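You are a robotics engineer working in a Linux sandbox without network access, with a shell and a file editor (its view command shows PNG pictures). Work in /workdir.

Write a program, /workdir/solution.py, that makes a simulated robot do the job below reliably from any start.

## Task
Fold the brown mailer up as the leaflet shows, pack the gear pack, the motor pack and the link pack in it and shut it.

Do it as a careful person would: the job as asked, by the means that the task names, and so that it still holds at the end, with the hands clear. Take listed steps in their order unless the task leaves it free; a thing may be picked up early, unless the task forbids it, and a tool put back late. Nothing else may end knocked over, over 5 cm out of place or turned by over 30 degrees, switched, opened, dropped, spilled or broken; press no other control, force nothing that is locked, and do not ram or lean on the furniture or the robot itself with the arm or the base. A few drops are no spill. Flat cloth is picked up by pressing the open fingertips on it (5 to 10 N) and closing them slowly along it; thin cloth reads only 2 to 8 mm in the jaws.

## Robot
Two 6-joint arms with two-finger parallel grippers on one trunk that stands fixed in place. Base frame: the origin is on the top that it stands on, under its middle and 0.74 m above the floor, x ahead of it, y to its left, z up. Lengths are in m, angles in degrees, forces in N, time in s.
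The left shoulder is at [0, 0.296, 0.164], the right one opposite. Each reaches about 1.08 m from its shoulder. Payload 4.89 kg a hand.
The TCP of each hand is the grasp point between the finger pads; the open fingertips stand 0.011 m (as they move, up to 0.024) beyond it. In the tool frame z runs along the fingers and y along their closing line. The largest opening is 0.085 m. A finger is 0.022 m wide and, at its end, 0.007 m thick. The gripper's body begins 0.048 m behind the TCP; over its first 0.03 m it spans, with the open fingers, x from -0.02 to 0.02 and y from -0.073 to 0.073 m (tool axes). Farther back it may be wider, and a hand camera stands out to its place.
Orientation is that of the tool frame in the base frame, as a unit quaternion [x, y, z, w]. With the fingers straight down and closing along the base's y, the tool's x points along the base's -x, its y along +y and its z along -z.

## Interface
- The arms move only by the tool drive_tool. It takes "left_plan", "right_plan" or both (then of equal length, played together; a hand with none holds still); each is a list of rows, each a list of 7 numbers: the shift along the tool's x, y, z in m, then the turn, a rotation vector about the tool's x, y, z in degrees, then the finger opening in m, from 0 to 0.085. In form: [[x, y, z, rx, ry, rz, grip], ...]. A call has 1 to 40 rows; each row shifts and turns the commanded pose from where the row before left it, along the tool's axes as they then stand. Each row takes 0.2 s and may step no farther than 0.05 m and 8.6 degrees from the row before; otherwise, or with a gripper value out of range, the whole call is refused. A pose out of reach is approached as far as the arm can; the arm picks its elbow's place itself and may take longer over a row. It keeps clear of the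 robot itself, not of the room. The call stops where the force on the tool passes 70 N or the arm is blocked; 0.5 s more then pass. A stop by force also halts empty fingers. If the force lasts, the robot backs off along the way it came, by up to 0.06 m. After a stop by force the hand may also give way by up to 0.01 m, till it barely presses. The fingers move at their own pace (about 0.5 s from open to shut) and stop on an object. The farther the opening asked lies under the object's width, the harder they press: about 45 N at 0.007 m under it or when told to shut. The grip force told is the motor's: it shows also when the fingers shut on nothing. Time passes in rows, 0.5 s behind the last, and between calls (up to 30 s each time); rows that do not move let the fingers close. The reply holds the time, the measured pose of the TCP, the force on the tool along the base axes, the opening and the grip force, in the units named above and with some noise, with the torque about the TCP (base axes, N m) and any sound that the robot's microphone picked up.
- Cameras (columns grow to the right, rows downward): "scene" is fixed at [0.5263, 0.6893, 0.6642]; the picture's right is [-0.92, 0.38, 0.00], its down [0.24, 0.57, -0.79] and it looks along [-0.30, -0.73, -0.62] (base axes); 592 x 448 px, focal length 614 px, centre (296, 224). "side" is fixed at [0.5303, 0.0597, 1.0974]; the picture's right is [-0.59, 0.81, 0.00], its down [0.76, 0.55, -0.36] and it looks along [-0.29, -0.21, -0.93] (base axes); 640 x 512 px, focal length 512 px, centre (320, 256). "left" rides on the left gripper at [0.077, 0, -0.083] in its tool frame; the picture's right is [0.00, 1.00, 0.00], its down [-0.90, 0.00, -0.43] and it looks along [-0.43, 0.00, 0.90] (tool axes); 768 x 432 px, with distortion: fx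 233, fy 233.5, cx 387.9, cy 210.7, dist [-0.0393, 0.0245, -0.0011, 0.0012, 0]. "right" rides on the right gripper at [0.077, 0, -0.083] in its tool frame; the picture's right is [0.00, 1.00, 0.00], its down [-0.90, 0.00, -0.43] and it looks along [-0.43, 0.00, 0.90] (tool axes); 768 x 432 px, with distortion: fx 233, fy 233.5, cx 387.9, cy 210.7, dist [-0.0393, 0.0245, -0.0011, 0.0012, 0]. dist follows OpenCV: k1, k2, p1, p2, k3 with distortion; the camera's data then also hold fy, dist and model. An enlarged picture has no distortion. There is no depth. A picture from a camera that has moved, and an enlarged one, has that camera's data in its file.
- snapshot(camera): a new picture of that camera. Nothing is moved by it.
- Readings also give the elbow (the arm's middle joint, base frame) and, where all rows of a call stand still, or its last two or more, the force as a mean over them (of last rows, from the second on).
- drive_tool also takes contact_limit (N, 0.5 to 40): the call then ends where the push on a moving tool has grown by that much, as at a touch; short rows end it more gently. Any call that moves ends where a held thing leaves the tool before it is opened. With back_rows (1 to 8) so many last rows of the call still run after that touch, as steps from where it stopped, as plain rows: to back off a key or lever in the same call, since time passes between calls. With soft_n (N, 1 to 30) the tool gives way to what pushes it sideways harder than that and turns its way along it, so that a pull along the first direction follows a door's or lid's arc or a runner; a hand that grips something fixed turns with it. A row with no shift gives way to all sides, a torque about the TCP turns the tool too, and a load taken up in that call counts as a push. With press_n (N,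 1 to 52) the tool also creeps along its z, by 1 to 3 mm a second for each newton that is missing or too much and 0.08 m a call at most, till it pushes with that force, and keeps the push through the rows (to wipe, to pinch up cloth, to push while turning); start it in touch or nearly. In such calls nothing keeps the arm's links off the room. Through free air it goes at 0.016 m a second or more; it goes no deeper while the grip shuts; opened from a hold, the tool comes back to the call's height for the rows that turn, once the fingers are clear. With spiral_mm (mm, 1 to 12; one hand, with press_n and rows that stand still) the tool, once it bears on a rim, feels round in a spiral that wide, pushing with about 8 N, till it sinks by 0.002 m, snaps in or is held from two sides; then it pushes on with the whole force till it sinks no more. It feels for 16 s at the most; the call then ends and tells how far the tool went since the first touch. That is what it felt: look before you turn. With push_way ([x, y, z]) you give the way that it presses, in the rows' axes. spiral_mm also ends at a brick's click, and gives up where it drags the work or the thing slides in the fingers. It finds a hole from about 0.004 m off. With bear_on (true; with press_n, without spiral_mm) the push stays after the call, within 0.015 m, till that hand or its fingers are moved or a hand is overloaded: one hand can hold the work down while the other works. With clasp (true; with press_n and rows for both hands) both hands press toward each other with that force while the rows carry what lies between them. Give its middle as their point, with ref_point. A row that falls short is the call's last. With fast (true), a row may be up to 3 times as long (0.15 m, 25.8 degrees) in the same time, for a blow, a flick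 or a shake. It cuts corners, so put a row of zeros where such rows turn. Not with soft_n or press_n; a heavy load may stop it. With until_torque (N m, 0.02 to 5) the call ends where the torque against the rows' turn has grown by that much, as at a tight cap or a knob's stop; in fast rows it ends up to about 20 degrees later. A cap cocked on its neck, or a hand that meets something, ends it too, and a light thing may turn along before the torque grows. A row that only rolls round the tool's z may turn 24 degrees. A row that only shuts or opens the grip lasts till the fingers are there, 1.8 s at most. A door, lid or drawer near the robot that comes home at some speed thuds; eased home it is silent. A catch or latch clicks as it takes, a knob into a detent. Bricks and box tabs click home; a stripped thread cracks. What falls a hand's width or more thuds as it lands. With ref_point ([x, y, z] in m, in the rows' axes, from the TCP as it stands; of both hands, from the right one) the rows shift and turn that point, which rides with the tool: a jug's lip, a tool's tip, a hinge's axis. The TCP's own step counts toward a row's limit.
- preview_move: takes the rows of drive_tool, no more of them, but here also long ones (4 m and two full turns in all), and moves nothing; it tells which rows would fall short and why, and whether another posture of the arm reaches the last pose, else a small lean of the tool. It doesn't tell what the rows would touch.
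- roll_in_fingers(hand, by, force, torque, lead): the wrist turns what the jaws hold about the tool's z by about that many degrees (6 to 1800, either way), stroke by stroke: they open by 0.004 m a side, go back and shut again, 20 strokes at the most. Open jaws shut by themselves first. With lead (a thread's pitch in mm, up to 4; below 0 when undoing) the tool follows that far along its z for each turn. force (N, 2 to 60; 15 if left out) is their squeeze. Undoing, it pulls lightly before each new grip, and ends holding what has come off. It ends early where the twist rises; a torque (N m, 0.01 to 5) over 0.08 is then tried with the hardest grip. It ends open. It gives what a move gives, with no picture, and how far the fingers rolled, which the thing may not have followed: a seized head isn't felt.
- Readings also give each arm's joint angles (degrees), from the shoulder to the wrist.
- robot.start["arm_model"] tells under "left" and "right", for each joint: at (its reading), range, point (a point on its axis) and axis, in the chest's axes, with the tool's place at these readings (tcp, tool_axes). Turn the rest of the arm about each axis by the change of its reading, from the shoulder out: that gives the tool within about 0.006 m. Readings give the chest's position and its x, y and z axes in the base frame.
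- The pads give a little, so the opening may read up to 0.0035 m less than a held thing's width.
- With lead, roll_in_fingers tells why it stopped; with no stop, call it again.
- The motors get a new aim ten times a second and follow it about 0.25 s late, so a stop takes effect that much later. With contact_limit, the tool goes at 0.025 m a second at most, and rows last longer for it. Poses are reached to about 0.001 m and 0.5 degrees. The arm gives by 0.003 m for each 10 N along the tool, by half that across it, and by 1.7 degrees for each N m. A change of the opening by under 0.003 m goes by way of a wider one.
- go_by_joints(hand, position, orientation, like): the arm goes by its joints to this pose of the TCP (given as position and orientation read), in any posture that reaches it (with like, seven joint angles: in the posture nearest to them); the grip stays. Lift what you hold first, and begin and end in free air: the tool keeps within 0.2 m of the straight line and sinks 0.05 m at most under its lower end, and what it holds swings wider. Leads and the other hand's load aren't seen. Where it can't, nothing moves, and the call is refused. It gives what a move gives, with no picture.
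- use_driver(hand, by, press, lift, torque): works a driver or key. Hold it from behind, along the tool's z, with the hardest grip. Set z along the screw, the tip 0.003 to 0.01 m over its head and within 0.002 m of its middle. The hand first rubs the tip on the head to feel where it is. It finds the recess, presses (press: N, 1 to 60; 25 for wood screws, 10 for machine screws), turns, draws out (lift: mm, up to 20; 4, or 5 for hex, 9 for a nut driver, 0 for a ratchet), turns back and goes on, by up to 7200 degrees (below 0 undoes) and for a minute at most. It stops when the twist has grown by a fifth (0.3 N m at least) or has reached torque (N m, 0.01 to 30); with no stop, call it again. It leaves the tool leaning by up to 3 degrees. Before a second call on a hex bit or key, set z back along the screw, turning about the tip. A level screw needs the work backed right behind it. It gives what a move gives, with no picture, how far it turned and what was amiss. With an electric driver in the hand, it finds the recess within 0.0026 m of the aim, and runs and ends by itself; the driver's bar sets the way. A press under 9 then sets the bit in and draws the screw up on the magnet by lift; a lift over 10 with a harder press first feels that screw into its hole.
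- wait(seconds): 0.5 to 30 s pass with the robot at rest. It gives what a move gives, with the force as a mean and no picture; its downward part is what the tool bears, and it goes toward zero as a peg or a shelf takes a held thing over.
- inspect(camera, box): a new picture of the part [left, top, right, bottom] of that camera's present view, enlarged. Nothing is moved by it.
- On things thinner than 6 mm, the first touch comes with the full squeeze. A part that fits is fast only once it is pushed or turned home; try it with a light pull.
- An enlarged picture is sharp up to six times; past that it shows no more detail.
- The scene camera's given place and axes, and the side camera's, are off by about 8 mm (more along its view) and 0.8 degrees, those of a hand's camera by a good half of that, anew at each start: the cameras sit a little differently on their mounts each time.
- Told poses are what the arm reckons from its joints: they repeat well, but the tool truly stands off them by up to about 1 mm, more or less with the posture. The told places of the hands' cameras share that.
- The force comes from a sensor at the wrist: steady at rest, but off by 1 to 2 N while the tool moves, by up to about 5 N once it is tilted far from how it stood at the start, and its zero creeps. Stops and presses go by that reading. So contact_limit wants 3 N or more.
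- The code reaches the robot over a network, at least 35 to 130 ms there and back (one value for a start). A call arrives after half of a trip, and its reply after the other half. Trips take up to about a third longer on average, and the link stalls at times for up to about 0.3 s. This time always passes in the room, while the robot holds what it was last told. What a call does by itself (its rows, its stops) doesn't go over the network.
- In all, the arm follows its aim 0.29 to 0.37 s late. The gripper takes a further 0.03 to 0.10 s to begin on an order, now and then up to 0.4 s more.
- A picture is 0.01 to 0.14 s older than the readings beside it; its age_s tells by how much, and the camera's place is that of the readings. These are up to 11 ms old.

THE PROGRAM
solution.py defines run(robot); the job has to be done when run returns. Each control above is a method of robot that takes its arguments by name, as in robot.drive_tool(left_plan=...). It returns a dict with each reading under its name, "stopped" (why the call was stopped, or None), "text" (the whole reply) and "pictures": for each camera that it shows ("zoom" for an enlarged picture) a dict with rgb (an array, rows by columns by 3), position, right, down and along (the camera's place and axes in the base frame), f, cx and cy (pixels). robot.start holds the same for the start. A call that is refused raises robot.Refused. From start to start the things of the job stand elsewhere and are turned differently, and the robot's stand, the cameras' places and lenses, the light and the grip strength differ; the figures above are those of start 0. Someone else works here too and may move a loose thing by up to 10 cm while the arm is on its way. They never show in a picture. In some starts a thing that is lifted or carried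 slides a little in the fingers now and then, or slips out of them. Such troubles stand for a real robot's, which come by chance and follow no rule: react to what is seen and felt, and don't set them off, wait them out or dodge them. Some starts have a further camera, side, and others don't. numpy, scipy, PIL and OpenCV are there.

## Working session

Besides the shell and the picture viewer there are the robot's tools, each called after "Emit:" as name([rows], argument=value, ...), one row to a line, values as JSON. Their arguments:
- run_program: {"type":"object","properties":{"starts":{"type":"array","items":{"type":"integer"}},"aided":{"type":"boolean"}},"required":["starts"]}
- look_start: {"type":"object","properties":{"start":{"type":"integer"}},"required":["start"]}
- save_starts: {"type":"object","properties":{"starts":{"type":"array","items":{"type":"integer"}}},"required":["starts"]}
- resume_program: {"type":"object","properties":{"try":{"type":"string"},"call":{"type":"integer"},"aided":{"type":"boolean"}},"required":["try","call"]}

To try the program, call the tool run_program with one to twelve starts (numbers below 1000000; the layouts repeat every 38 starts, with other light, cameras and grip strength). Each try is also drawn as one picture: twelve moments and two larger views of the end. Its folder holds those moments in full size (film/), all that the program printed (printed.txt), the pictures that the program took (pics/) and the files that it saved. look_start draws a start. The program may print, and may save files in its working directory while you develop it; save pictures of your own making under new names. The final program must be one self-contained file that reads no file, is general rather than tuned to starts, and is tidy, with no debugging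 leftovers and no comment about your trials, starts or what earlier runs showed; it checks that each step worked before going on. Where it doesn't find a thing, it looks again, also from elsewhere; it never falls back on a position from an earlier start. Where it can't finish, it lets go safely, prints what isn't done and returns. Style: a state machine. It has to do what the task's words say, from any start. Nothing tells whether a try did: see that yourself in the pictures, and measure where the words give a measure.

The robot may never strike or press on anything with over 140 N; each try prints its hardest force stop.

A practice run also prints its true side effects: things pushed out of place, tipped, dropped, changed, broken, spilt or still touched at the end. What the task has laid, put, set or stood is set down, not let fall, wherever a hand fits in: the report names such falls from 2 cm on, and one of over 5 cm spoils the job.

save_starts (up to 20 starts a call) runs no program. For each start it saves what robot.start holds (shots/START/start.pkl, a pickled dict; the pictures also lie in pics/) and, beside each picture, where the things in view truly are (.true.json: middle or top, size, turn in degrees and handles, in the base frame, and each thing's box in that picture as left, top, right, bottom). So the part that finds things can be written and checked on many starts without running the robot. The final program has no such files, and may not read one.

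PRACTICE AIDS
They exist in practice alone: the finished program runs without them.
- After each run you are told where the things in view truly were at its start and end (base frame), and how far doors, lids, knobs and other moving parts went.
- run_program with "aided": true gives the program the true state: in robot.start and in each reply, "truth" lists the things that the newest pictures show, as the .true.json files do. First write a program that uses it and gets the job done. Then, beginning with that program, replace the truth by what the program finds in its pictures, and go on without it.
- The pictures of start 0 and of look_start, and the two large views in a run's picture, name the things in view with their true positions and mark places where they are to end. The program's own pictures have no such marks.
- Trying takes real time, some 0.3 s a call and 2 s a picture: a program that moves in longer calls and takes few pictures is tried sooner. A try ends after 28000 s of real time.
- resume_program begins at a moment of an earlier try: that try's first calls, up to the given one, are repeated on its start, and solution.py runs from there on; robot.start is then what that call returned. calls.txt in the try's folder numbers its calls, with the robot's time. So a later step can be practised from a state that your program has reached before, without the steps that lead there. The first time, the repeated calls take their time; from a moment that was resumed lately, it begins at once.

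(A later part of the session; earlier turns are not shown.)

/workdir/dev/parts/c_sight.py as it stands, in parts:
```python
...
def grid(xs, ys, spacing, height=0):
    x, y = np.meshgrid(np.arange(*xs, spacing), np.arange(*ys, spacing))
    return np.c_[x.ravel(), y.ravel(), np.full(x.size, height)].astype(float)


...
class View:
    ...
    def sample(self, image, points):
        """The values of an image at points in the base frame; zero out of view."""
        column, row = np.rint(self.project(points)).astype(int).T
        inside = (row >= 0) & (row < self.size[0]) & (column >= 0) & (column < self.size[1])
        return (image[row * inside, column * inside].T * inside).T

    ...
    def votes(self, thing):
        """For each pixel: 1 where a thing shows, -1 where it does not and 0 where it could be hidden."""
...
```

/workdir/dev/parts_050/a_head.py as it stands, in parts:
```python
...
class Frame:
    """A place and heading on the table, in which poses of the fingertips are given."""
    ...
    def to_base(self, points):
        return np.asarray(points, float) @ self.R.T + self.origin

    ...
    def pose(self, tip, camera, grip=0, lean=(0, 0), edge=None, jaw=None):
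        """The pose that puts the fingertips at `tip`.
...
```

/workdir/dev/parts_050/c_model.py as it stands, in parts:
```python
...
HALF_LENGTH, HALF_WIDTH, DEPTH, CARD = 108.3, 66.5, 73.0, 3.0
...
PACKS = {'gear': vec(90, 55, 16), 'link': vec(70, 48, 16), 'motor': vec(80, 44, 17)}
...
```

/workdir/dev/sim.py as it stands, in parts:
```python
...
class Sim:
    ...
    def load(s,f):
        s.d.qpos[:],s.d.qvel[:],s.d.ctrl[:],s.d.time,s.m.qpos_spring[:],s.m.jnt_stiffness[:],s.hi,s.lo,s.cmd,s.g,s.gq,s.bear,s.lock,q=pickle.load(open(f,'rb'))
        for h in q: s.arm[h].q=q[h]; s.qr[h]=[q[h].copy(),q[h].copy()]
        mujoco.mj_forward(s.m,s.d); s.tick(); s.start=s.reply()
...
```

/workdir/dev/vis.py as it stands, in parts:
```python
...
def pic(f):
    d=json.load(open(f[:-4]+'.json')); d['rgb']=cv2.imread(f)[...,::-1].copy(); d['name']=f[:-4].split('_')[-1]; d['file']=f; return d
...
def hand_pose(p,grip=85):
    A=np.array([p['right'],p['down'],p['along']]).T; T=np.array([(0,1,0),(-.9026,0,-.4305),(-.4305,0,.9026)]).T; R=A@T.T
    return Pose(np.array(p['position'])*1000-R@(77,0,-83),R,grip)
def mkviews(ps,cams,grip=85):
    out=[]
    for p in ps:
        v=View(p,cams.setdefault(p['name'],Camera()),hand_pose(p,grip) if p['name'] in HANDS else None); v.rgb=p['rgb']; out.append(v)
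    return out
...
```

```bash
cd /workdir && cat dev/parts/b_rig.py | sed -n '/^class Rig/,$p'
```

```text
class Rig:
    """Both arms: turns lists of poses into rows and keeps the newest readings."""

    ROW_TIME = 0.2

    def __init__(self, robot):
        self.robot, self.reading = robot, robot.start
        chest = np.array(robot.start['chest position'])
        self.arms = {hand: Arm(robot.start['arm_model'][hand], chest) for hand in HANDS}
        self.aim = {hand: self.pose(hand) for hand in HANDS}
        self.loaded, self.bearing = set(), {}
        self.clicks = 0

    def pose(self, hand):
        return Pose(np.array(self.reading[hand + '_position']) * 1000,
                    Rotation.from_quat(self.reading[hand + '_orientation']).as_matrix(),
                    float(np.clip(self.reading[hand + '_width'] * 1000, 0, 85)))

    def force(self, hand):
        return np.array(self.reading[hand + '_ft_force'])

    def joints(self, hand):
        return np.array(self.reading[hand + '_joint angles'])[Arm.JOINTS]

    def room(self, hand, *poses):
        arm = self.arms[hand]
        return min(arm.room(arm.inverse(pose), pose.grip) for pose in poses)

    def move(self, hand, *poses, **options):
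        """Take one hand through the poses; see `drive`."""
        return self.drive({hand: poses}, **options)

    def drive(self, ways, speed=100, turn=40, flow=False, rest=0, **options):
        """Take the hands through their poses; True where a contact limit ended the move.

        With `flow` the poses are samples of one curve, else each is a corner.
        """
        steps = {hand: self._steps(self.aim[hand], poses, speed, turn, flow, options.get('fast'))
                 for hand, poses in ways.items()}
        count = max(map(len, steps.values())) + rest
        steps = {hand: way + way[-1:] * (count - len(way)) for hand, way in steps.items()}
        done = restarts = 0
        while done < count:
            stop = self._send({hand: way[done:done + 40] for hand, way in steps.items()}, options)
            if not stop:
                done += 40
            elif 'as much as was asked' in stop:
                return True
            elif restarts < 4 and self._can_go_on(stop):
                row = re.search(r'row (\d+)', stop)
                ahead = done + (int(row.group(1)) - 1 if row else 0)
                joins = {hand: self._steps(self.aim[hand], [way[ahead]], speed, turn, False, False)
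                         for hand, way in steps.items()}
                longest = max(map(len, joins.values()))
                steps = {hand: way + way[-1:] * (longest - len(way)) + steps[hand][ahead + 1:]
                         for hand, way in joins.items()}
                done, count, restarts = 0, count - ahead - 1 + longest, restarts + 1
            else:
                raise Trouble(stop)
        for hand in ways:
            self._settle(hand)
        return False

    def _can_go_on(self, stop):
        """Whether a stop is harmless to the move. A holding hand that was jolted is first set down again."""
        for hand, (pose, force) in list(self.bearing.items()):
            if f'({hand} hand)' in stop:
                self.take_stock(hand)
                self.move(hand, shifted(pose, 5 * Z), rest=1)
                self.press(hand, force)
                return True
        return 'left the tool' in stop and not self.loaded

    def _settle(self, hand):
        """Make up for what a hand has fallen short by."""
        goal = self.aim[hand]
        for _ in range(3):
            if not self._astray(hand):
                return
            self.take_stock(hand)
            if self._send({hand: self._steps(self.aim[hand], [goal], 60, 30, False, False)[:40]}, {}):
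                break
        self.take_stock(hand)
        raise Trouble(f'the {hand} hand fell short of its aim')

    def _astray(self, hand):
        """Whether a hand is farther from its aim than the load on it explains."""
        pose, aim, load = self.pose(hand), self.aim[hand], np.linalg.norm(self.force(hand))
        return (np.linalg.norm(pose.p - aim.p) > 2.8 + 0.6 * load
                or np.linalg.norm(turn_between(pose.R, aim.R)) > 1.5 + 0.15 * load)

    def take_stock(self, hand):
        """Reckon the next move from where the hand is, not from where it was sent."""
        self.aim[hand] = self.pose(hand)._replace(grip=self.aim[hand].grip)

    def overhead(self, hand, pose, height):
        """The pose lifted to a height: straight up or, where the arm has no room, at a slant or less far."""
        out = unit((pose.p - self.arms[hand].points[1]) * (1, 1, 0))
        lifted = [shifted(pose, share * max(height - pose.p[2], 0) * (Z + slope * out))
                  for share in (1, 0.75, 0.5, 0.25) for slope in (0, 0.25, 0.5, -0.5)]
        enough = min(Arm.ROOM, self.room(hand, pose) - 1)
        return next((top for top in lifted if self.room(hand, top, blend(pose, top, 0.5)) >= enough), lifted[0])

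    def travel(self, goals, over):
        """Go through free air: up to the height `over`, across, and down to the goals."""
        ways = {}
        for hand, goal in goals.items():
            a, b = self.overhead(hand, self.aim[hand], over), self.overhead(hand, goal, over)
            way = self.arms[hand].crossing(a, b, self.joints(hand))
            ways[hand] = [a, *[pose._replace(grip=goal.grip) for pose in way], b, goal]
        if self.loaded & set(goals):
            self.drive(ways, speed=180)
        else:
            self.drive(ways, speed=360, turn=110, fast=True)

    def make_way(self, hand):
        """Send the other hand to its resting place."""
        rest = rest_pose(other(hand))
        if np.linalg.norm(self.aim[other(hand)].p - rest.p) > 30:
            self.travel({other(hand): rest}, 200)

    def press(self, hand, force, stroke=0):
        """Push down with this force, along a stroke or on the spot, and keep pushing afterwards."""
        self.move(hand, shifted(self.aim[hand], stroke), speed=40, rest=4, press_n=force, bear_on=True,
                  push_way=[float(-part) for part in self.aim[hand].R[2]])
        self.bearing[hand] = self.aim[hand], force

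    def _steps(self, start, poses, speed, turn, flow, pause):
        """One pose for each row of a move."""
        corners = [start, *poses]
        rows = [max(np.linalg.norm(b.p - a.p) / speed, np.linalg.norm(turn_between(a.R, b.R)) / turn,
                    abs(b.grip - a.grip) / 500, 1e-6) / self.ROW_TIME for a, b in zip(corners, corners[1:])]
        steps = []
        if flow:
            marks = np.r_[0, np.cumsum(rows)]
            for mark in np.linspace(0, marks[-1], int(np.ceil(marks[-1])) + 1)[1:]:
                k = min(np.searchsorted(marks, mark) - 1, len(rows) - 1)
                steps.append(blend(corners[k], corners[k + 1], (mark - marks[k]) / rows[k]))
        else:
            heading = np.zeros(3)
            for a, b, length in zip(corners, corners[1:], rows):
                if length < 1e-3:
                    continue
                count, way = int(np.ceil(length)), b.p - a.p
                if pause:
                    # Fast rows cut corners, so the hand waits there: the longer, the sharper the corner.
                    straight = np.linalg.norm(heading) * np.linalg.norm(way)
                    steps += [a for corner in (22, 60) if heading @ way < cos(corner) * straight]
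                steps += [blend(a, b, k / count) for k in range(1, count + 1)]
                heading = way
        grip, final = start.grip, poses[-1].grip
        for k, step in enumerate(steps):
            # The gripper opens wider on its way whenever it is told a change of under 3 mm.
            wanted = final if abs(step.grip - final) < 3.2 else step.grip
            grip = wanted if abs(wanted - grip) >= 3.2 else grip
            steps[k] = step._replace(grip=grip)
        return steps or [start]

    def _send(self, steps, options):
        plans, aims = {}, dict(self.aim)
        for hand, way in steps.items():
            plans[hand + '_plan'] = [
                [float(x) for x in (*a.R.T @ (b.p - a.p) / 1000, *turn_between(a.R, b.R), b.grip / 1000)]
                for a, b in zip([self.aim[hand], *way], way)]
            aims[hand] = way[-1]
            self.bearing.pop(hand, None)
        try:
            self.reading = self.robot.drive_tool(**plans, **options)
        except self.robot.Refused as refusal:
            raise Trouble(f'a move was refused: {refusal}') from refusal
        self.aim = aims
        self.clicks += 'click' in self.reading['text']
        if self.reading['stopped'] or 'press_n' in options:
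            for hand in steps:
                self.take_stock(hand)
        return self.reading['stopped']
```

```bash
cd /workdir && cat dev/parts/d_fold.py
```

```text
# ---------------------------------------------------------------- folding

class Folder:
    """The strokes that fold the mailer."""

    SETTING_ROWS = 22
    # How far the hand leans that pushes the front wall up, and how far the mailer may be off its place.
    FRONT_LEAN, LEEWAY = 40, (20, 8)
    PIVOT, SPAN = vec(0, 57, 0), block((630, 120, 0))

    # For each angle of an ear: the hand's lean outward and backward, the bearing of its camera, and
    # its tip's height and distance from the crease. A push high up would tip the ear's wall.
    EAR_STROKES = {
        1: ((10, 52, 10, -90, 17, 50), (50, 44, 6, -90, 16, 48), (90, 40, 3, -90, 15, 43),
            (125, 36, -3, -90, 14, 45), (152, 28, -16, -80, 12, 50)),
        -1: ((-45, -11, -11, -115, 22, 50), (0, -3, -15, -90, 17, 50), (45, 10, -11, -45, 16, 50),
             (90, 15, 0, 0, 16, 50), (125, 13, 11, 24, 14, 50), (152, 8, 20, 36, 11, 50))}

    def __init__(self, rig, eyes):
        self.rig, self.eyes = rig, eyes

    @property
    def box(self):
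        return self.eyes.box

    def hand(self, side):
        """The hand that is nearer to this side of the mailer."""
        return HANDS[int(side * self.box.R[1, 0] < 0)]

    def hold_down(self, hand, pose, force=30, over=150):
        self.rig.travel({hand: shifted(pose, 30 * Z)}, over)
        self.rig.move(hand, shifted(pose, 2 * Z))
        self.rig.press(hand, force)
        if self.rig.force(hand)[2] < force / 2 or abs(self.rig.pose(hand).p[2] - pose.p[2]) > 6:
            raise Trouble('the holding hand does not bear on the card')

    def let_go(self, hand, height=150):
        self.rig.take_stock(hand)
        aim = self.rig.aim[hand]
        self.rig.move(hand, self.rig.overhead(hand, aim, max(height, aim.p[2] + 10)), speed=200)

    def rub_up(self, hand, rim, inward, camera, bite):
        """Find the rim of a flat panel with the side of a fingertip, rub it up and let it go.

        The hand aims `bite` deeper than the rim, so that the arm's give keeps the fingertip pressed on it.
        The panel is left with enough of a crease for the fingertip to get under it.
        """
        rig, box = self.rig, self.box

        def at(point):
            return box.pose(point, camera, edge=inward)

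        # The table's level is felt through the card, for the rim may lie at or beyond the table's edge.
        rig.move(hand, at(rim + 10 * inward + 25 * Z), at(rim + 26 * inward + 8 * Z))
        rig.move(hand, at(rim + 26 * inward), speed=8, contact_limit=4)
        level = np.clip(box.tip(rig.pose(hand))[2] - CARD, -1.5, 1.5)
        rig.move(hand, at(rim + 20 * inward + 12 * Z), at(rim - 7 * inward + 12 * Z), at(rim - 7 * inward + level * Z),
                 speed=50)
        for _ in range(4):
            rig.move(hand, at(rim + 5 * inward + level * Z), speed=8, contact_limit=7)
            touch = vec(*box.tip(rig.pose(hand), edge=inward)[:2], level + 0.2)
            rig.move(hand, at(touch + 2 * inward), speed=10)
            firm = (box.tip(rig.pose(hand), edge=inward) - touch) @ inward < 0.9 and self.push(hand, inward) > 2.5
            if firm and (rim - touch) @ inward < 4:
                break
            level += 0.6 if firm else 0.2
        else:
            return False, rim
        arc = [touch + (bite + np.interp(a, (0, 6, 30), (-1, 0, 0.4))) * inward
               + DEPTH * ((1 - cos(a)) * inward + sin(a) * Z) for a in np.linspace(0, 52, 14)]
        rig.move(hand, at(arc[0]), speed=10)
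        rig.move(hand, *map(at, arc[1:]), speed=50, flow=True, rest=5)
        held = self.push(hand, inward) > 2.5
        rig.move(hand, at(arc[-1] - 45 * inward), at(rim - 20 * inward + 25 * Z))
        return held, touch

    def pry(self, hand, rim, inward, camera):
        """Where the rim slipped off early: slide one finger under it and bend the panel farther."""
        def at(ahead, height, flip=1):
            return self.box.pose(rim + ahead * inward + height * Z, flip * camera, 45, -42 * inward[:2], jaw=-inward)

        if self.rig.room(hand, at(-25, 45)) < min(Arm.ROOM, self.rig.room(hand, at(-25, 45, -1))):
            camera = -camera
        if self.rig.room(hand, at(-25, 45)) < 0:
            raise Trouble('the rim slipped off the fingertip')
        self.rig.travel({hand: at(-18, 30)}, 70)
        self.rig.move(hand, at(-12, 6))
        if self.rig.move(hand, at(12, 6), speed=20, contact_limit=9):
            self.rig.move(hand, at(-18, 30))
            raise Trouble('the finger did not get under the rim')
        self.rig.move(hand, at(21, 20), at(28, 35), at(37, 45), speed=60, flow=True, rest=6)
        self.rig.move(hand, at(-25, 45))

    def push(self, hand, way):
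        """How hard a hand pushes along a direction of the mailer's frame."""
        return -self.rig.force(hand) @ self.box.R @ way

    def scoop(self, hinge, inward, camera, lean):
        """Poses that bring a leaning fingertip under a raised rim and on to the panel's face."""
        def at(angle, tilt, depth, back=0):
            rim = hinge - (DEPTH * cos(angle) + 1.5 * sin(angle) + back) * inward + DEPTH * sin(angle) * Z
            return self.box.pose(rim + depth * (sin(tilt) * inward - cos(tilt) * Z), camera, 0,
                                 -tilt * inward[:2], edge=inward)

        return [at(20, 0.6 * lean, 14, 18), at(20, 0.6 * lean, 14), at(35, 0.875 * lean, 17), at(50, lean, 19)]

    def wall_point(self, end, x, angle, radius=58):
        """A point on the outside of the front or back wall when that is folded so far."""
        return vec(x, end * (HALF_WIDTH + radius * cos(angle) + 1.5 * sin(angle)),
                   1.5 + radius * sin(angle) - 1.5 * cos(angle))

    def crease_wall(self, hand, at):
        """Push a wall nearly flat on the floor, give the crease time to set and let it come back."""
        self.rig.move(hand, *map(at, np.linspace(70, 169, 16)), speed=60, flow=True, rest=self.SETTING_ROWS)
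        self.rig.move(hand, *map(at, np.linspace(169, 72, 12)), speed=80, flow=True)

    def back_hold(self, side, x):
        """The hold on the flat blank astride the back wall's crease, while the other hand works at `x`."""
        return self.box.pose((x + side * 105, 66, 3), side * X, 85, (side * 6, 0), edge=side * X)

    def front_place(self):
        """The side whose hand raises the front wall, and where along the wall, so that both arms have room."""
        def room(place):
            side, x = place
            hold = self.back_hold(-side, x)
            work = [self.box.pose((x, y, z), Y) for y, z in ((-146, 0), (-10, 15), (-10, 130))]
            return min(45, self.rig.room(self.hand(-side), hold, shifted(hold, 135 * Z)),
                       self.rig.room(self.hand(side), *work))

        return max(((side, side * x) for x in (45, 75, 27) for side in SIGNS), key=room)

    def on_front(self, x, angle):
        lean = np.interp(angle, (70, 150), (self.FRONT_LEAN - 2, 4))
        return self.box.pose(self.wall_point(-1, x, angle, 55), Y, 0, (0, -lean), edge=Y)

    def raise_front(self):
        side, x = self.front_place()
        rig, box, hand = self.rig, self.box, self.hand(side)
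        self.hold_down(other(hand), self.back_hold(-side, x), 40)
        self.eyes.confirm(hand)
        hinge = vec(x, -HALF_WIDTH, 0)
        scoop, rim = self.scoop(hinge, Y, Y, self.FRONT_LEAN), hinge - DEPTH * Y
        rig.travel({hand: box.pose(rim + (0, -25, 40), Y)}, 120)
        raised = self.eyes.angles['wall', -1] > 18
        if not raised:
            raised, rim = self.rub_up(hand, rim, Y, Y, 4.6)
        if not raised:
            self.pry(hand, rim, Y, side * X)
            rig.travel({hand: scoop[0]}, 70)
        rig.move(hand, *scoop, speed=60)
        self.crease_wall(hand, partial(self.on_front, x))
        self.let_go(hand)
        self.let_go(other(hand))

    def pinch(self, hand, what):
        self.rig.move(hand, regrip(self.rig.aim[hand], 0), rest=2)
        if not 0.8 < self.rig.pose(hand).grip < 6:
            raise Trouble(f'the fingers did not close on {what}')

    def place(self):
        """Where the mailer is folded: lid outward, over the table's edge."""
        ahead = min(325, self.eyes.edge - 55)
        # Nearer to the robot, the right arm runs out of room first.
        return Frame(ahead, (325 - ahead) / 2, -90)

    def route(self, box, goal):
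        """The frames by which the mailer gets to a place: out from the mast first, and then round."""
        start, end = box.to_base(self.PIVOT), goal.to_base(self.PIVOT)
        turn = (goal.yaw - box.yaw + 60) % 360 - 60
        course = [(start + (end - start) * share, box.yaw) for share in np.linspace(0, 1, 8)]
        course += [(end, box.yaw + turn * share) for share in np.linspace(0, 1, 31)[1:]]
        return [Frame(*(centre - rot(Z, yaw) @ self.PIVOT)[:2], yaw) for centre, yaw in course]

    def sweep(self):
        """Solids over the parts of the table that the mailer and the hands will need."""
        box, place, shape = self.box, self.place(), mailer_shape({('wall', -1): 90})
        solids = [frame.to_base(panel) for frame in self.route(box, place) for panel in shape]
        return [*solids, *map(box.to_base, mailer_shape({})), place.to_base(self.SPAN)]

    def slide(self):
        """Take the mailer by its front wall and slide it along its route. The right hand keeps hold."""
        def at(box, grip=0):
            return box.pose((78 - 28 * (self.eyes.angles['ear', 1, -1] > 30), -HALF_WIDTH, 48), X, grip, (8, 0))

        route = self.route(self.box, self.place())
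        self.rig.make_way('right')
        self.rig.travel({'right': shifted(at(self.box, 36), 45 * Z)}, 130)
        self.rig.move('right', at(self.box, 36))
        self.pinch('right', 'the front wall')
        try:
            self.rig.move('right', *map(at, route), speed=120, flow=True)
        finally:
            self.eyes.box = min(route, key=lambda box: distance(at(box), self.rig.pose('right')))

    def out_of_place(self):
        return not self.box.near(self.place(), *self.LEEWAY) or self.eyes.edge - self.box.origin[0] < 49

    def fetch_back(self):
        """Slide the open mailer back to where the arms have room, should it have crept away."""
        if self.out_of_place():
            self.slide()
            self.release('right')
            self.eyes.watch()

    def release(self, hand, grip=30, height=150):
        self.rig.take_stock(hand)
        self.rig.move(hand, self.rig.aim[hand]._replace(grip=grip))
        self.let_go(hand, height)

    def hold_front(self, side):
        """Hold the floor down just behind the front wall, clear of the back wall's sweep."""
        self.hold_down(self.hand(side), self.box.pose((side * 48, -39, 3), -Y, 60), 35)

    def behind(self, side, y, z, tilt, x=35, swing=0):
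        """The pose of a hand that lies nearly level behind the back wall, under the lid."""
        return self.box.pose((side * x, y, z), (side * cos(swing), -sin(swing), 0), 0,
                             tilt * vec(side * sin(swing), cos(swing)), edge=-Y)

    def on_back(self, side, angle, x=35):
        return self.behind(side, *self.wall_point(1, 0, angle)[1:], np.interp(angle, (70, 150), (78, 42)), x)

    def raise_back(self):
        """Slide the lid over the table's edge, come up under it and push the back wall over."""
        rig, under = self.rig, partial(self.behind, 1)
        self.slide()
        self.eyes.watch(hands=['left'])
        self.hold_front(-1)
        self.release('right')
        rig.travel({'right': under(305, 40, 66, 118, 55)}, 130)
        rig.move('right', under(305, -80, 66, 118, 55), under(280, -80, 66, 62, 55), speed=200)
        rig.move('right', under(268, 0, 72, 60, 55), under(250, 60, 82, 58, 50), under(222, 102, 88, 52, 35),
                 under(200, 88, 88, 45, 15), under(160, 60, 86, 38, 5), under(122, 42, 80), self.on_back(1, 70),
                 flow=True)
        self.crease_wall('right', partial(self.on_back, 1))
        rig.move('right', under(200, 55, 78, 60), under(230, 60, 78, 250), speed=200)
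        rig.move('right', self.box.pose((280, 150, 90), X, 0, (0, 35)), self.box.pose((250, 0, 110), X - Y),
                 speed=300, turn=100, fast=True, flow=True)
        self.let_go('left')

    def hold_floor(self, side):
        """Hold the floor down between the walls, out of the way of work on the other side."""
        self.hold_down(self.hand(side), self.box.pose((side * 66, 0, 3), side * X, 30, (side * 5, 0), edge=side * X))

    def ear_pose(self, side, end, angle):
        angles, *columns = np.transpose(self.EAR_STROKES[end])
        out, back, camera, height, radius = (np.interp(angle, angles, column) for column in columns)
        ear = vec(side * cos(angle), -end * sin(angle), 0)
        pose = self.box.pose(vec(side * 105, end * HALF_WIDTH, height) + radius * ear,
                             (side * cos(camera), sin(camera), 0), 0, (side * out, back))
        face = self.box.R @ (side * sin(angle), end * cos(angle), 0)
        return shifted(pose, face * (1.5 + np.abs(face @ pose.R) @ (11, 7, 0)))

    def fold_ear(self, side, end, goal=152):
        rig, box, hand = self.rig, self.box, self.hand(side)
        start = -30 if end > 0 else -62
        stroke = [self.ear_pose(side, end, angle) for angle in np.linspace(start, goal, 24)]
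        if end > 0:
            entry = [shifted(stroke[0], box.R @ (side * x, 38, z)) for x, z in ((50, 10), (0, 0))]
        else:
            entry = [shifted(stroke[0], z * Z) for z in (55, 0)]
        rig.travel({hand: entry[0]}, 110)
        rig.move(hand, entry[1], speed=150)
        rig.move(hand, *stroke, speed=70, flow=True, rest=self.SETTING_ROWS)
        rig.move(hand, *stroke[:10:-1], shifted(stroke[11], box.R @ (side * 15, -15 * (end > 0), 70)), flow=True)

    @staticmethod
    def strip_point(side, outer, fold, reach):
        """A point on the inner wall, `reach` from its crease, at these angles of the strip."""
        run = [(DEPTH, outer), (6.7, outer + fold / 4), (reach, outer + fold), (1.5, outer + fold - 90)]
        return vec(side * (HALF_LENGTH + sum(length * cos(a) for length, a in run)), 0,
                   1.5 + sum(length * sin(a) for length, a in run))

    def crease_flap(self, hand, edge, inward, pin):
        """Bend the last panel of a strip up a little. The one before it is pinned, or the strip would buckle."""
        rig, box = self.rig, self.box
        rig.travel({hand: box.pose(edge - 15 * inward + 40 * Z, -inward)}, 110)
        self.hold_down(other(hand), box.pose(pin, inward, 60, 11 * inward[:2], edge=inward), 35, 110)
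        held, rim = self.rub_up(hand, edge, inward, -inward, 3)
        if not held:
            self.pry(hand, rim, inward, FLANK[hand] * np.cross(inward, Z))
            rig.travel({hand: box.pose(edge - 25 * inward + 25 * Z, -inward)}, 70)
        self.let_go(other(hand), 110)

    def raise_side(self, side):
        """Bring the outer wall upright by a push low on the inner one, and let it come half way back."""
        rig, box, hand, inward = self.rig, self.box, self.hand(side), -side * X

        def at(outer, fold, reach, tilt):
            return box.pose(self.strip_point(side, outer, fold, reach), -inward, 0, (side * tilt, 0), edge=inward)

        rig.move(hand, *self.scoop(vec(side * 186, 0, 0), inward, -inward, 40), at(0, 72, 50, 40), at(0, 74, 37, 38),
                 speed=60)
        rig.move(hand, *[at(a, 72, 37, 38 - a / 3.5) for a in np.linspace(8, 86, 9)], speed=70, flow=True, rest=10)
        rig.move(hand, at(75, 62, 37, 14), at(58, 46, 37, 18), at(40, 28, 37, 22), at(30, 20, 37, 24), flow=True)

    def roll_strokes(self, side):
        """One finger wipes the inner wall over while the other backs the outer; they go down; they close.

        An inner wall that already hangs over is no lever, so then the outer one is lifted from below.
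        """
        box, inward = self.box, -side * X

        def pushing(outer, fold, reach, tilt, grip=52):
            point = self.strip_point(side, outer, fold, reach) + 7 * vec(side * cos(tilt), 0, -sin(tilt))
            point += (0, 22, 7 * sin(max(outer + fold + tilt - 180, 0)))
            return box.pose(point, -Y, grip, (side * tilt, 0), jaw=inward)

        def backing(outer, radius, tilt, grip=52):
            skin = 2 + (self.eyes.angles['outer', -side] == LATCHED)
            out, up = radius * cos(outer) + skin * sin(outer), radius * sin(outer) - skin * cos(outer)
            return box.pose((side * (HALF_LENGTH + out), 22, up), -Y, grip, (side * tilt, 0), jaw=-inward)

        if self.eyes.angles['ridge', side] + self.eyes.angles['inner', side] < 62:
            lift = [pushing(32, 22, 42, 36), pushing(45, 34, 41, 40), pushing(58, 52, 41, 42), pushing(68, 72, 41, 42)]
        else:
            lift = [backing(16, 112, 40), backing(30, 62, 42), backing(45, 54, 42), backing(60, 52, 42)]
        return (lift + [backing(74, 52, 40), backing(82, 52, 32), backing(90, 52, 24)],
                [backing(90, 44, 14, 48), backing(90, 33, 0, 40), backing(90, 24, 0, 34), backing(90, 16, 0, 28)],
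                [backing(90, 16, 0, grip) for grip in (23, 18, 13)])

    def roll_side(self, side):
        rig, box, hand = self.rig, self.box, self.hand(side)
        wipe, descent, squeeze = self.roll_strokes(side)
        rig.travel({hand: box.pose((side * 240, 22, 66), side * X, 0, (side * 24, 0))}, 170)
        rig.move(hand, wipe[0], turn=110, fast=True)
        rig.move(hand, *wipe[1:], speed=70, flow=True)
        rig.move(hand, *descent, speed=40)
        rig.move(hand, *squeeze, box.pose((side * 105, 22, 16), -Y, 3), rest=2)
        if rig.pose(hand).grip > 18:
            raise Trouble('the inner wall does not come down')
        rig.move(hand, box.pose((side * 104, 22, 16), -Y, 14), rest=1)
        rig.move(hand, box.pose((side * 104, 22, 35), -Y, 14, (0, -18)),
                 box.pose((side * 104, 22, 38), -Y, 14, (0, -35)), flow=True)

    def unroll_side(self, side):
        """Back out of a wall that has not latched. Lifted straight up, the fingers would take the mailer along."""
        hand, way = self.hand(side), list(chain(*self.roll_strokes(side)))
        nearest = np.argmin([distance(pose, self.rig.pose(hand)) for pose in way])
        self.rig.move(hand, *way[nearest::-1], speed=40, flow=True)

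    def seat_side(self, side):
        """Keep the rolled wall between the fingers and press its tabs home with the edge of the palm."""
        rig, hand = self.rig, self.hand(side)
        rig.move(hand, rig.aim[hand]._replace(grip=3), rest=2)
        rig.take_stock(hand)
        astride = shifted(rig.aim[hand], self.box.R @ (0.8 * side, 0, 0))
        for grip in (9, 8, 9.5, 7):
            rig.move(hand, astride._replace(grip=grip), shifted(astride, -9 * Z)._replace(grip=grip), speed=30)
            for force, squeeze in ((25, 0), (50, 0), (50, 1.5), (50, 5)):
                rig.aim[hand] = rig.aim[hand]._replace(grip=grip - squeeze)
                rig.press(hand, force)
                if rig.clicks and force > 25:
                    return
            rig.move(hand, astride._replace(grip=13), astride, speed=30)
        raise Trouble('the tabs did not click home')

    def hold_ears(self, side):
        """Press on the two ears of a side and draw them together: that sets front and back upright."""
        rig, hand = self.rig, self.hand(side)

        def at(y, height, grip):
            return self.box.pose((side * 107, y, height), side * X, grip)

        rig.travel({hand: at(5, 100, 85)}, 150)
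        rig.move(hand, at(5, 80, 85))
        rig.move(hand, *[at(5 - 0.7 * k, 71 - 0.7 * k, 85 - 4 * k) for k in range(7)], speed=15)
        rig.press(hand, 18)

    def hold_ridge(self, side):
        self.hold_down(self.hand(side), self.box.pose((side * 105, 0, 76), side * X, 60), 16)

    def leave_side(self, side):
        hand = self.hand(side)
        self.rig.take_stock(hand)
        aim = self.rig.aim[hand]
        self.rig.move(hand, shifted(aim, 6 * Z)._replace(grip=15), shifted(aim, 12 * Z)._replace(grip=26), speed=20)
        self.let_go(hand, 170)
```

```bash
cd /workdir && python3 - <<'E'
import re
def seq(r):
    L=[l.split() for l in open(f'runs/{r}/calls.txt')]
    out=[];cur=[];t0=0;first=None
    for n,t,_,k,*_r in L:
        t=float(t)
        if k=='snapshot':
            if cur: out.append(f'[{first}] '+' '.join(cur)); cur=[]
        else:
            if not cur: first=n
            cur.append((k[0] if k!='drive_tool' else '')+f'{t-t0:.1f}')
        t0=t
    return out
for r in ('055_start474','049_start449','055_start470'):
    print(r); print('\n'.join(seq(r)))
E
```

```text
055_start474
[1] 1.4 3.9
[5] 2.8
[8] 2.6
[11] 2.2 2.4
[14] 1.3 2.0 1.3 2.0 8.7 3.4 1.9 2.7 1.4 2.0
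[25] 5.6
[28] 2.4 1.2 1.7
[32] 2.2 1.6 1.6 2.2 2.2 1.2 0.9 3.2 1.7 2.8 7.3 2.2 1.3 1.6 1.1 2.6
[50] 2.3 3.8 1.3 1.4 6.5 3.0
[57] 3.1 1.1 2.5 1.8 1.1 2.8 1.8 4.5 7.0 2.1 2.4 1.7 1.1 1.5 3.0
[74] 2.1 1.1 2.4 3.2 1.2 8.7 1.4 3.7 3.0 1.1 8.2 2.5 1.1 1.4 3.0
[91] 2.1 1.2 1.7 3.2 1.1 8.8 1.3 3.8 2.9 1.2 8.1 2.6 1.1 1.3 3.0
[108] 1.8 2.6 1.2 1.7 1.5 1.2 1.9 2.2 1.1 0.9 3.2 1.7 1.1 1.1 3.0 1.1 1.8 3.6 5.1 2.4 1.1 1.3 2.2
[133] 1.9 2.6 1.1 2.5 2.2 1.2 1.9 2.2 1.0 0.9 3.2 1.7 1.1 1.2 2.9 1.0 1.1 1.8 3.5 5.2 2.3 1.1 1.5 2.2
[159] 1.7 0.9 3.4 1.8 2.0 1.7 3.4 2.3 1.0 1.9 1.2 1.7 1.1 1.1 1.6 1.3 1.8 1.7 1.6 1.5 1.0 2.9
[183] 1.7 1.1 1.8 1.9 1.9 3.1 2.2 1.2 1.1 1.8 1.7 1.1 1.8 1.1 1.1 1.6 1.3 1.8 1.7 1.5 1.6 0.9 3.0
[208] 2.2 2.4
[211] 3.0
[213] 1.4 1.9 1.4 1.9 4.0 1.8 2.5 1.4 1.9 1.7
[224] 3.0 3.8
[227] 1.3 2.0 1.3 2.0 6.0 0.9 1.8 2.7 1.3 2.0 1.7
[239] 3.5
[241] 1.4 2.0 2.0 1.7 4.0 1.8 2.7 1.3 1.8
[251] 2.6
[253] 1.5 1.9 2.0 2.0 2.6 1.7 2.6 1.3 1.9 2.3
[264] 4.3
[267] 3.7 1.5 1.4 4.8 2.5 4.0
[275] 2.8 1.4 1.7 1.6 2.5 1.4 7.7 2.2 1.1 1.4 3.8
[288] 2.7 1.3 1.8 1.5 2.6 1.3 7.8 2.1 1.2 1.3 3.8
[301] 2.3 1.7 1.5 2.6 1.4 1.3 1.6 4.3 2.0 1.9 4.4 5.8 6.3 1.1 2.6 1.3 2.6
049_start449
[1] 1.1 3.9
[5] 2.7
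[8] 2.6
[11] 2.3 3.5
[14] 1.3 1.7 1.7 1.1 1.3 0.8 0.9 3.7
[24] 2.7
[27] 1.6 1.7
[30] 1.3 1.8 1.5 1.9 8.3 1.9 2.7 1.2 1.9
[40] 5.5
[43] 2.2 1.1 1.6
[47] 2.8 1.4 1.8 2.1 2.0 0.9 0.9 3.1 1.6 2.7 7.3 2.1 1.3 1.5 1.1 3.0
[65] 2.3 4.1 1.2 1.3 7.1 2.9
[72] 2.9 1.1 1.7 1.1 1.1 2.7 1.6 4.5 6.9 2.1 2.3 1.8 1.0 1.5 2.9
[89] 2.1 1.0 1.7 3.1 1.1 8.7 1.3 3.6 2.9 1.1 8.1 2.5 1.0 1.3 2.9
[106] 2.0 1.1 1.7 3.3 1.1 8.7 1.3 3.6 2.9 1.1 8.1 2.4 1.1 1.3 2.9
[123] 1.8 2.5 1.1 2.3 1.5 1.1 1.8 2.2 0.8 0.9 3.1 1.7 1.1 1.1 2.8 1.2 1.7 3.4 5.1 2.3 1.0 1.3 2.1
[148] 1.8 2.5 1.1 2.3 1.4 1.1 1.9 2.2 1.0 0.9 3.1 1.7 1.0 1.1 2.9 1.0 1.7 3.3 5.1 2.2 1.1 1.3 2.1
[173] 1.6 0.9 8.5 1.7 1.9 1.6 3.1 2.1 1.9 1.1 1.6 1.1 1.0 1.5 1.3 1.7 1.7 1.4 1.5 0.9 2.9
[196] 1.6 1.1 1.6 1.9 1.7 3.1 2.1 1.2 1.0 1.7 2.0 1.0 1.7 1.0 1.1 1.5 1.2 1.7 1.7 1.5 1.5 0.8 3.0
[221] 2.2 2.5
[224] 3.0
[226] 1.3 2.0 1.9 1.9 4.3 1.7 2.7 1.3 1.8 1.7
[237] 2.9 3.7
[240] 1.3 1.8 1.5 1.9 5.9 1.7 2.6 1.3 1.9 1.7
[251] 3.0
[253] 1.4 1.8 1.3 1.9 3.1 1.7 2.6 1.2 1.7
[263] 3.4
[265] 1.3 1.9 1.9 1.9 2.5 1.6 2.5 1.3 1.9 2.1
[276] 4.1
[279] 3.6 1.5 1.3 4.7 2.5 3.9
[287] 2.7 1.3 1.8 1.5 2.5 1.2 7.7 2.1 1.1 1.3 3.7
[300] 2.7 1.2 1.7 1.5 2.5 1.3 7.7 2.1 1.2 1.3 3.7
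[313] 2.2 1.9 1.5 2.5 1.2 1.3 1.5 4.3 1.9 1.6 4.3 4.7 2.1 6.3 1.1 2.4 1.3 2.3
055_start470
[1] 1.1 4.3
[5] 2.7
[8] 2.5
[11] 2.2 3.5
[14] 1.4 1.8 1.9 1.9 8.7 1.5 1.9 2.6 1.3 1.9
[25] 5.6
[28] 2.4 1.1 1.7
[32] 2.3 1.5 1.7 2.0 2.3 0.9 0.9 3.1 1.6 2.5 7.3 2.1 1.3 1.5 1.1 2.6
[50] 2.2 3.7 1.3 1.3 7.2 2.9
[57] 3.0 1.1 1.6 1.1 1.1 2.7 1.7 4.5 6.9 2.1 2.3 1.9 1.1 1.4 2.9
[74] 2.0 1.1 1.7 3.1 1.1 8.7 1.3 3.7 2.9 1.1 8.0 2.6 1.0 1.3 3.0
[91] 2.1 1.1 1.7 3.1 1.1 8.6 1.3 3.7 2.9 1.1 8.1 2.5 1.1 1.3 2.9
[108] 1.8 2.5 1.1 1.7 1.5 1.2 1.9 2.1 0.9 0.9 3.1 1.7 1.1 1.1 2.9 1.0 1.7 3.5 5.1 2.3 1.0 1.5 2.1
[133] 1.8 2.5 1.1 1.7 1.5 1.0 1.9 2.2 0.9 0.9 3.1 1.7 1.0 1.1 2.9 1.1 1.7 3.5 5.1 2.4 1.0 1.3 2.1
[158] 1.6 0.9 17.7 1.6 1.9 1.7 3.1 1.7 2.0 1.8 1.1 1.7 1.1 1.1 1.7 1.9 1.7 1.7 0.9 1.5 0.9 1.3 2.9
[183] 1.6 1.1 1.6 1.9 1.7 3.1 2.7 2.2 1.1 1.8 1.0 1.1 1.5 1.3 1.7 1.7 1.5 1.4 0.9 3.0
[205] 2.3 2.4
[208] 2.8
[210] 1.3 1.8 2.0 1.9 3.9 1.6 2.8 1.3 1.9 1.7
[221] 3.1 3.7
[224] 1.3 1.9 1.9 1.9 5.9 1.7 2.6 1.2 1.9 1.7
[235] 2.4
[237] 1.4 2.0 2.1 1.8 2.9 1.7 2.5 1.3 1.9 1.8
[248] 4.2
[251] 3.6 1.4 1.9 4.7 2.5 3.9
[259] 2.6 1.3 1.7 1.5 2.5 1.3 7.7 2.5 1.1 1.3 3.7
[272] 2.6 1.3 1.8 1.5 2.5 1.3 7.7 2.1 1.1 1.3 3.7
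[285] 2.2 1.7 1.5 2.5 1.3 1.3 1.5 4.3 1.8 1.7 4.3 6.4 6.2 1.2 2.4 1.3 3.2
```

```bash
cd /workdir && cat > /tmp/v4.py <<'E'
import os; os.environ['OMP_NUM_THREADS']='1'; os.environ['OPENBLAS_NUM_THREADS']='1'
exec(open('/workdir/dev/vis.py').read())
from multiprocessing import Pool
cv2.setNumThreads(1)
ref=Frame(0,0,0).pose((0,55,150),-Y,85)
def box_of(p):
    h=hand_pose(p); R=h.R@ref.R.T; o=h.p-R@ref.p
    return Frame(o[0],o[1],np.degrees(np.arctan2(R[1,0],R[0,0])))
cells=grid((-99,100),(-63,64),3,CARD+16)
def job(r):
    fs=[f for f in sorted(glob.glob(f'/workdir/runs/{r}/pics/*.png')) if '/000_' not in f]
    ins=[f for f in fs if (lambda q: abs(q[2]-.244)<.006 and abs(q[1])<.06)(json.load(open(f[:-4]+'.json'))['position'])]
    if not ins: return r,None
    ps=[pic(f) for f in fs[:2]+[ins[0],ins[-1]]]; out=[]
    for g in ((1,1,1),(.8,)*3,(.65,)*3,(1.25,)*3,(.85,1,1.15),(1.15,1,.85)):
        qs=[dict(p,rgb=np.clip(p['rgb']*np.array(g),0,255).round().astype(np.uint8)) for p in ps]
        vs=mkviews(qs,{}); row=[]
        for v,p in zip(vs[2:],ps[2:]):
            b=box_of(p)
            n=[(v.sample(v.votes(k),b.to_base(cells))>0).sum()*9 for k in ('gear','either')]
            row+=[n[0]/PACKS['gear'][:2].prod(),n[1]/(PACKS['motor'][:2].prod()+PACKS['link'][:2].prod())]
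        out.append(row)
    return r,np.array(out)
rs=[os.path.basename(r) for p in ('047','048','049','054','055') for r in sorted(glob.glob(f'/workdir/runs/{p}_*'))]
with Pool(2) as P: R=[x for x in P.map(job,rs) if x[1] is not None]
A=np.array([x[1] for x in R])
for k,n in enumerate(('1','.8','.65','1.25','blue','warm')):
    print(n,'empty max',A[:,k,:2].max(0),'full min',A[:,k,2:].min(0),'max',A[:,k,2:].max(0),[ (R[i][0][-3:],A[i,k,2:].round(2).tolist()) for i in np.argsort(A[:,k,2:].min(1))[:3]])
E
python3 /tmp/v4.py
```

```text
1 empty max [0. 0.] full min [0.82 0.57] max [1.1  1.18] [('451', [1.05, 0.57]), ('324', [0.82, 1.11]), ('462', [0.83, 1.02])]
.8 empty max [0. 0.] full min [0.82 0.56] max [1.1  1.14] [('451', [1.05, 0.56]), ('324', [0.82, 1.07]), ('462', [0.83, 0.98])]
.65 empty max [0. 0.] full min [0.82 0.53] max [1.1  1.12] [('451', [1.05, 0.53]), ('324', [0.82, 1.06]), ('462', [0.83, 0.92])]
1.25 empty max [0. 0.] full min [0.82 0.61] max [1.1  1.25] [('451', [1.05, 0.61]), ('324', [0.82, 1.13]), ('462', [0.83, 1.03])]
blue empty max [0. 0.] full min [0.82 0.58] max [1.1  1.18] [('451', [1.05, 0.58]), ('324', [0.82, 1.11]), ('462', [0.83, 1.02])]
warm empty max [0. 0.] full min [0.82 0.57] max [1.1  1.18] [('451', [1.05, 0.57]), ('324', [0.82, 1.11]), ('462', [0.83, 1.02])]
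```

```bash
cd /workdir && awk 'length>120' dev/parts/*.py; dev/build; python3 -m py_compile solution.py && cp solution.py dev/final_056.py && cp -r dev/parts dev/parts_056 && diff dev/final_050.py solution.py
```

```text
1954 solution.py
551,552c551,552
<             grey = seen[(seen.min(axis=1) > 40) & (seen.min(axis=1) > 0.75 * seen.max(axis=1))]
<             camera.white = np.median(grey / grey.mean(axis=1)[:, None], axis=0) if len(grey) else np.ones(3)
---
>             pale = seen[seen.min(axis=1) > 0.78 * np.percentile(seen.min(axis=1), 90)]
>             camera.white = np.median(pale / pale.mean(axis=1)[:, None], axis=0) if len(pale) else np.ones(3)
```

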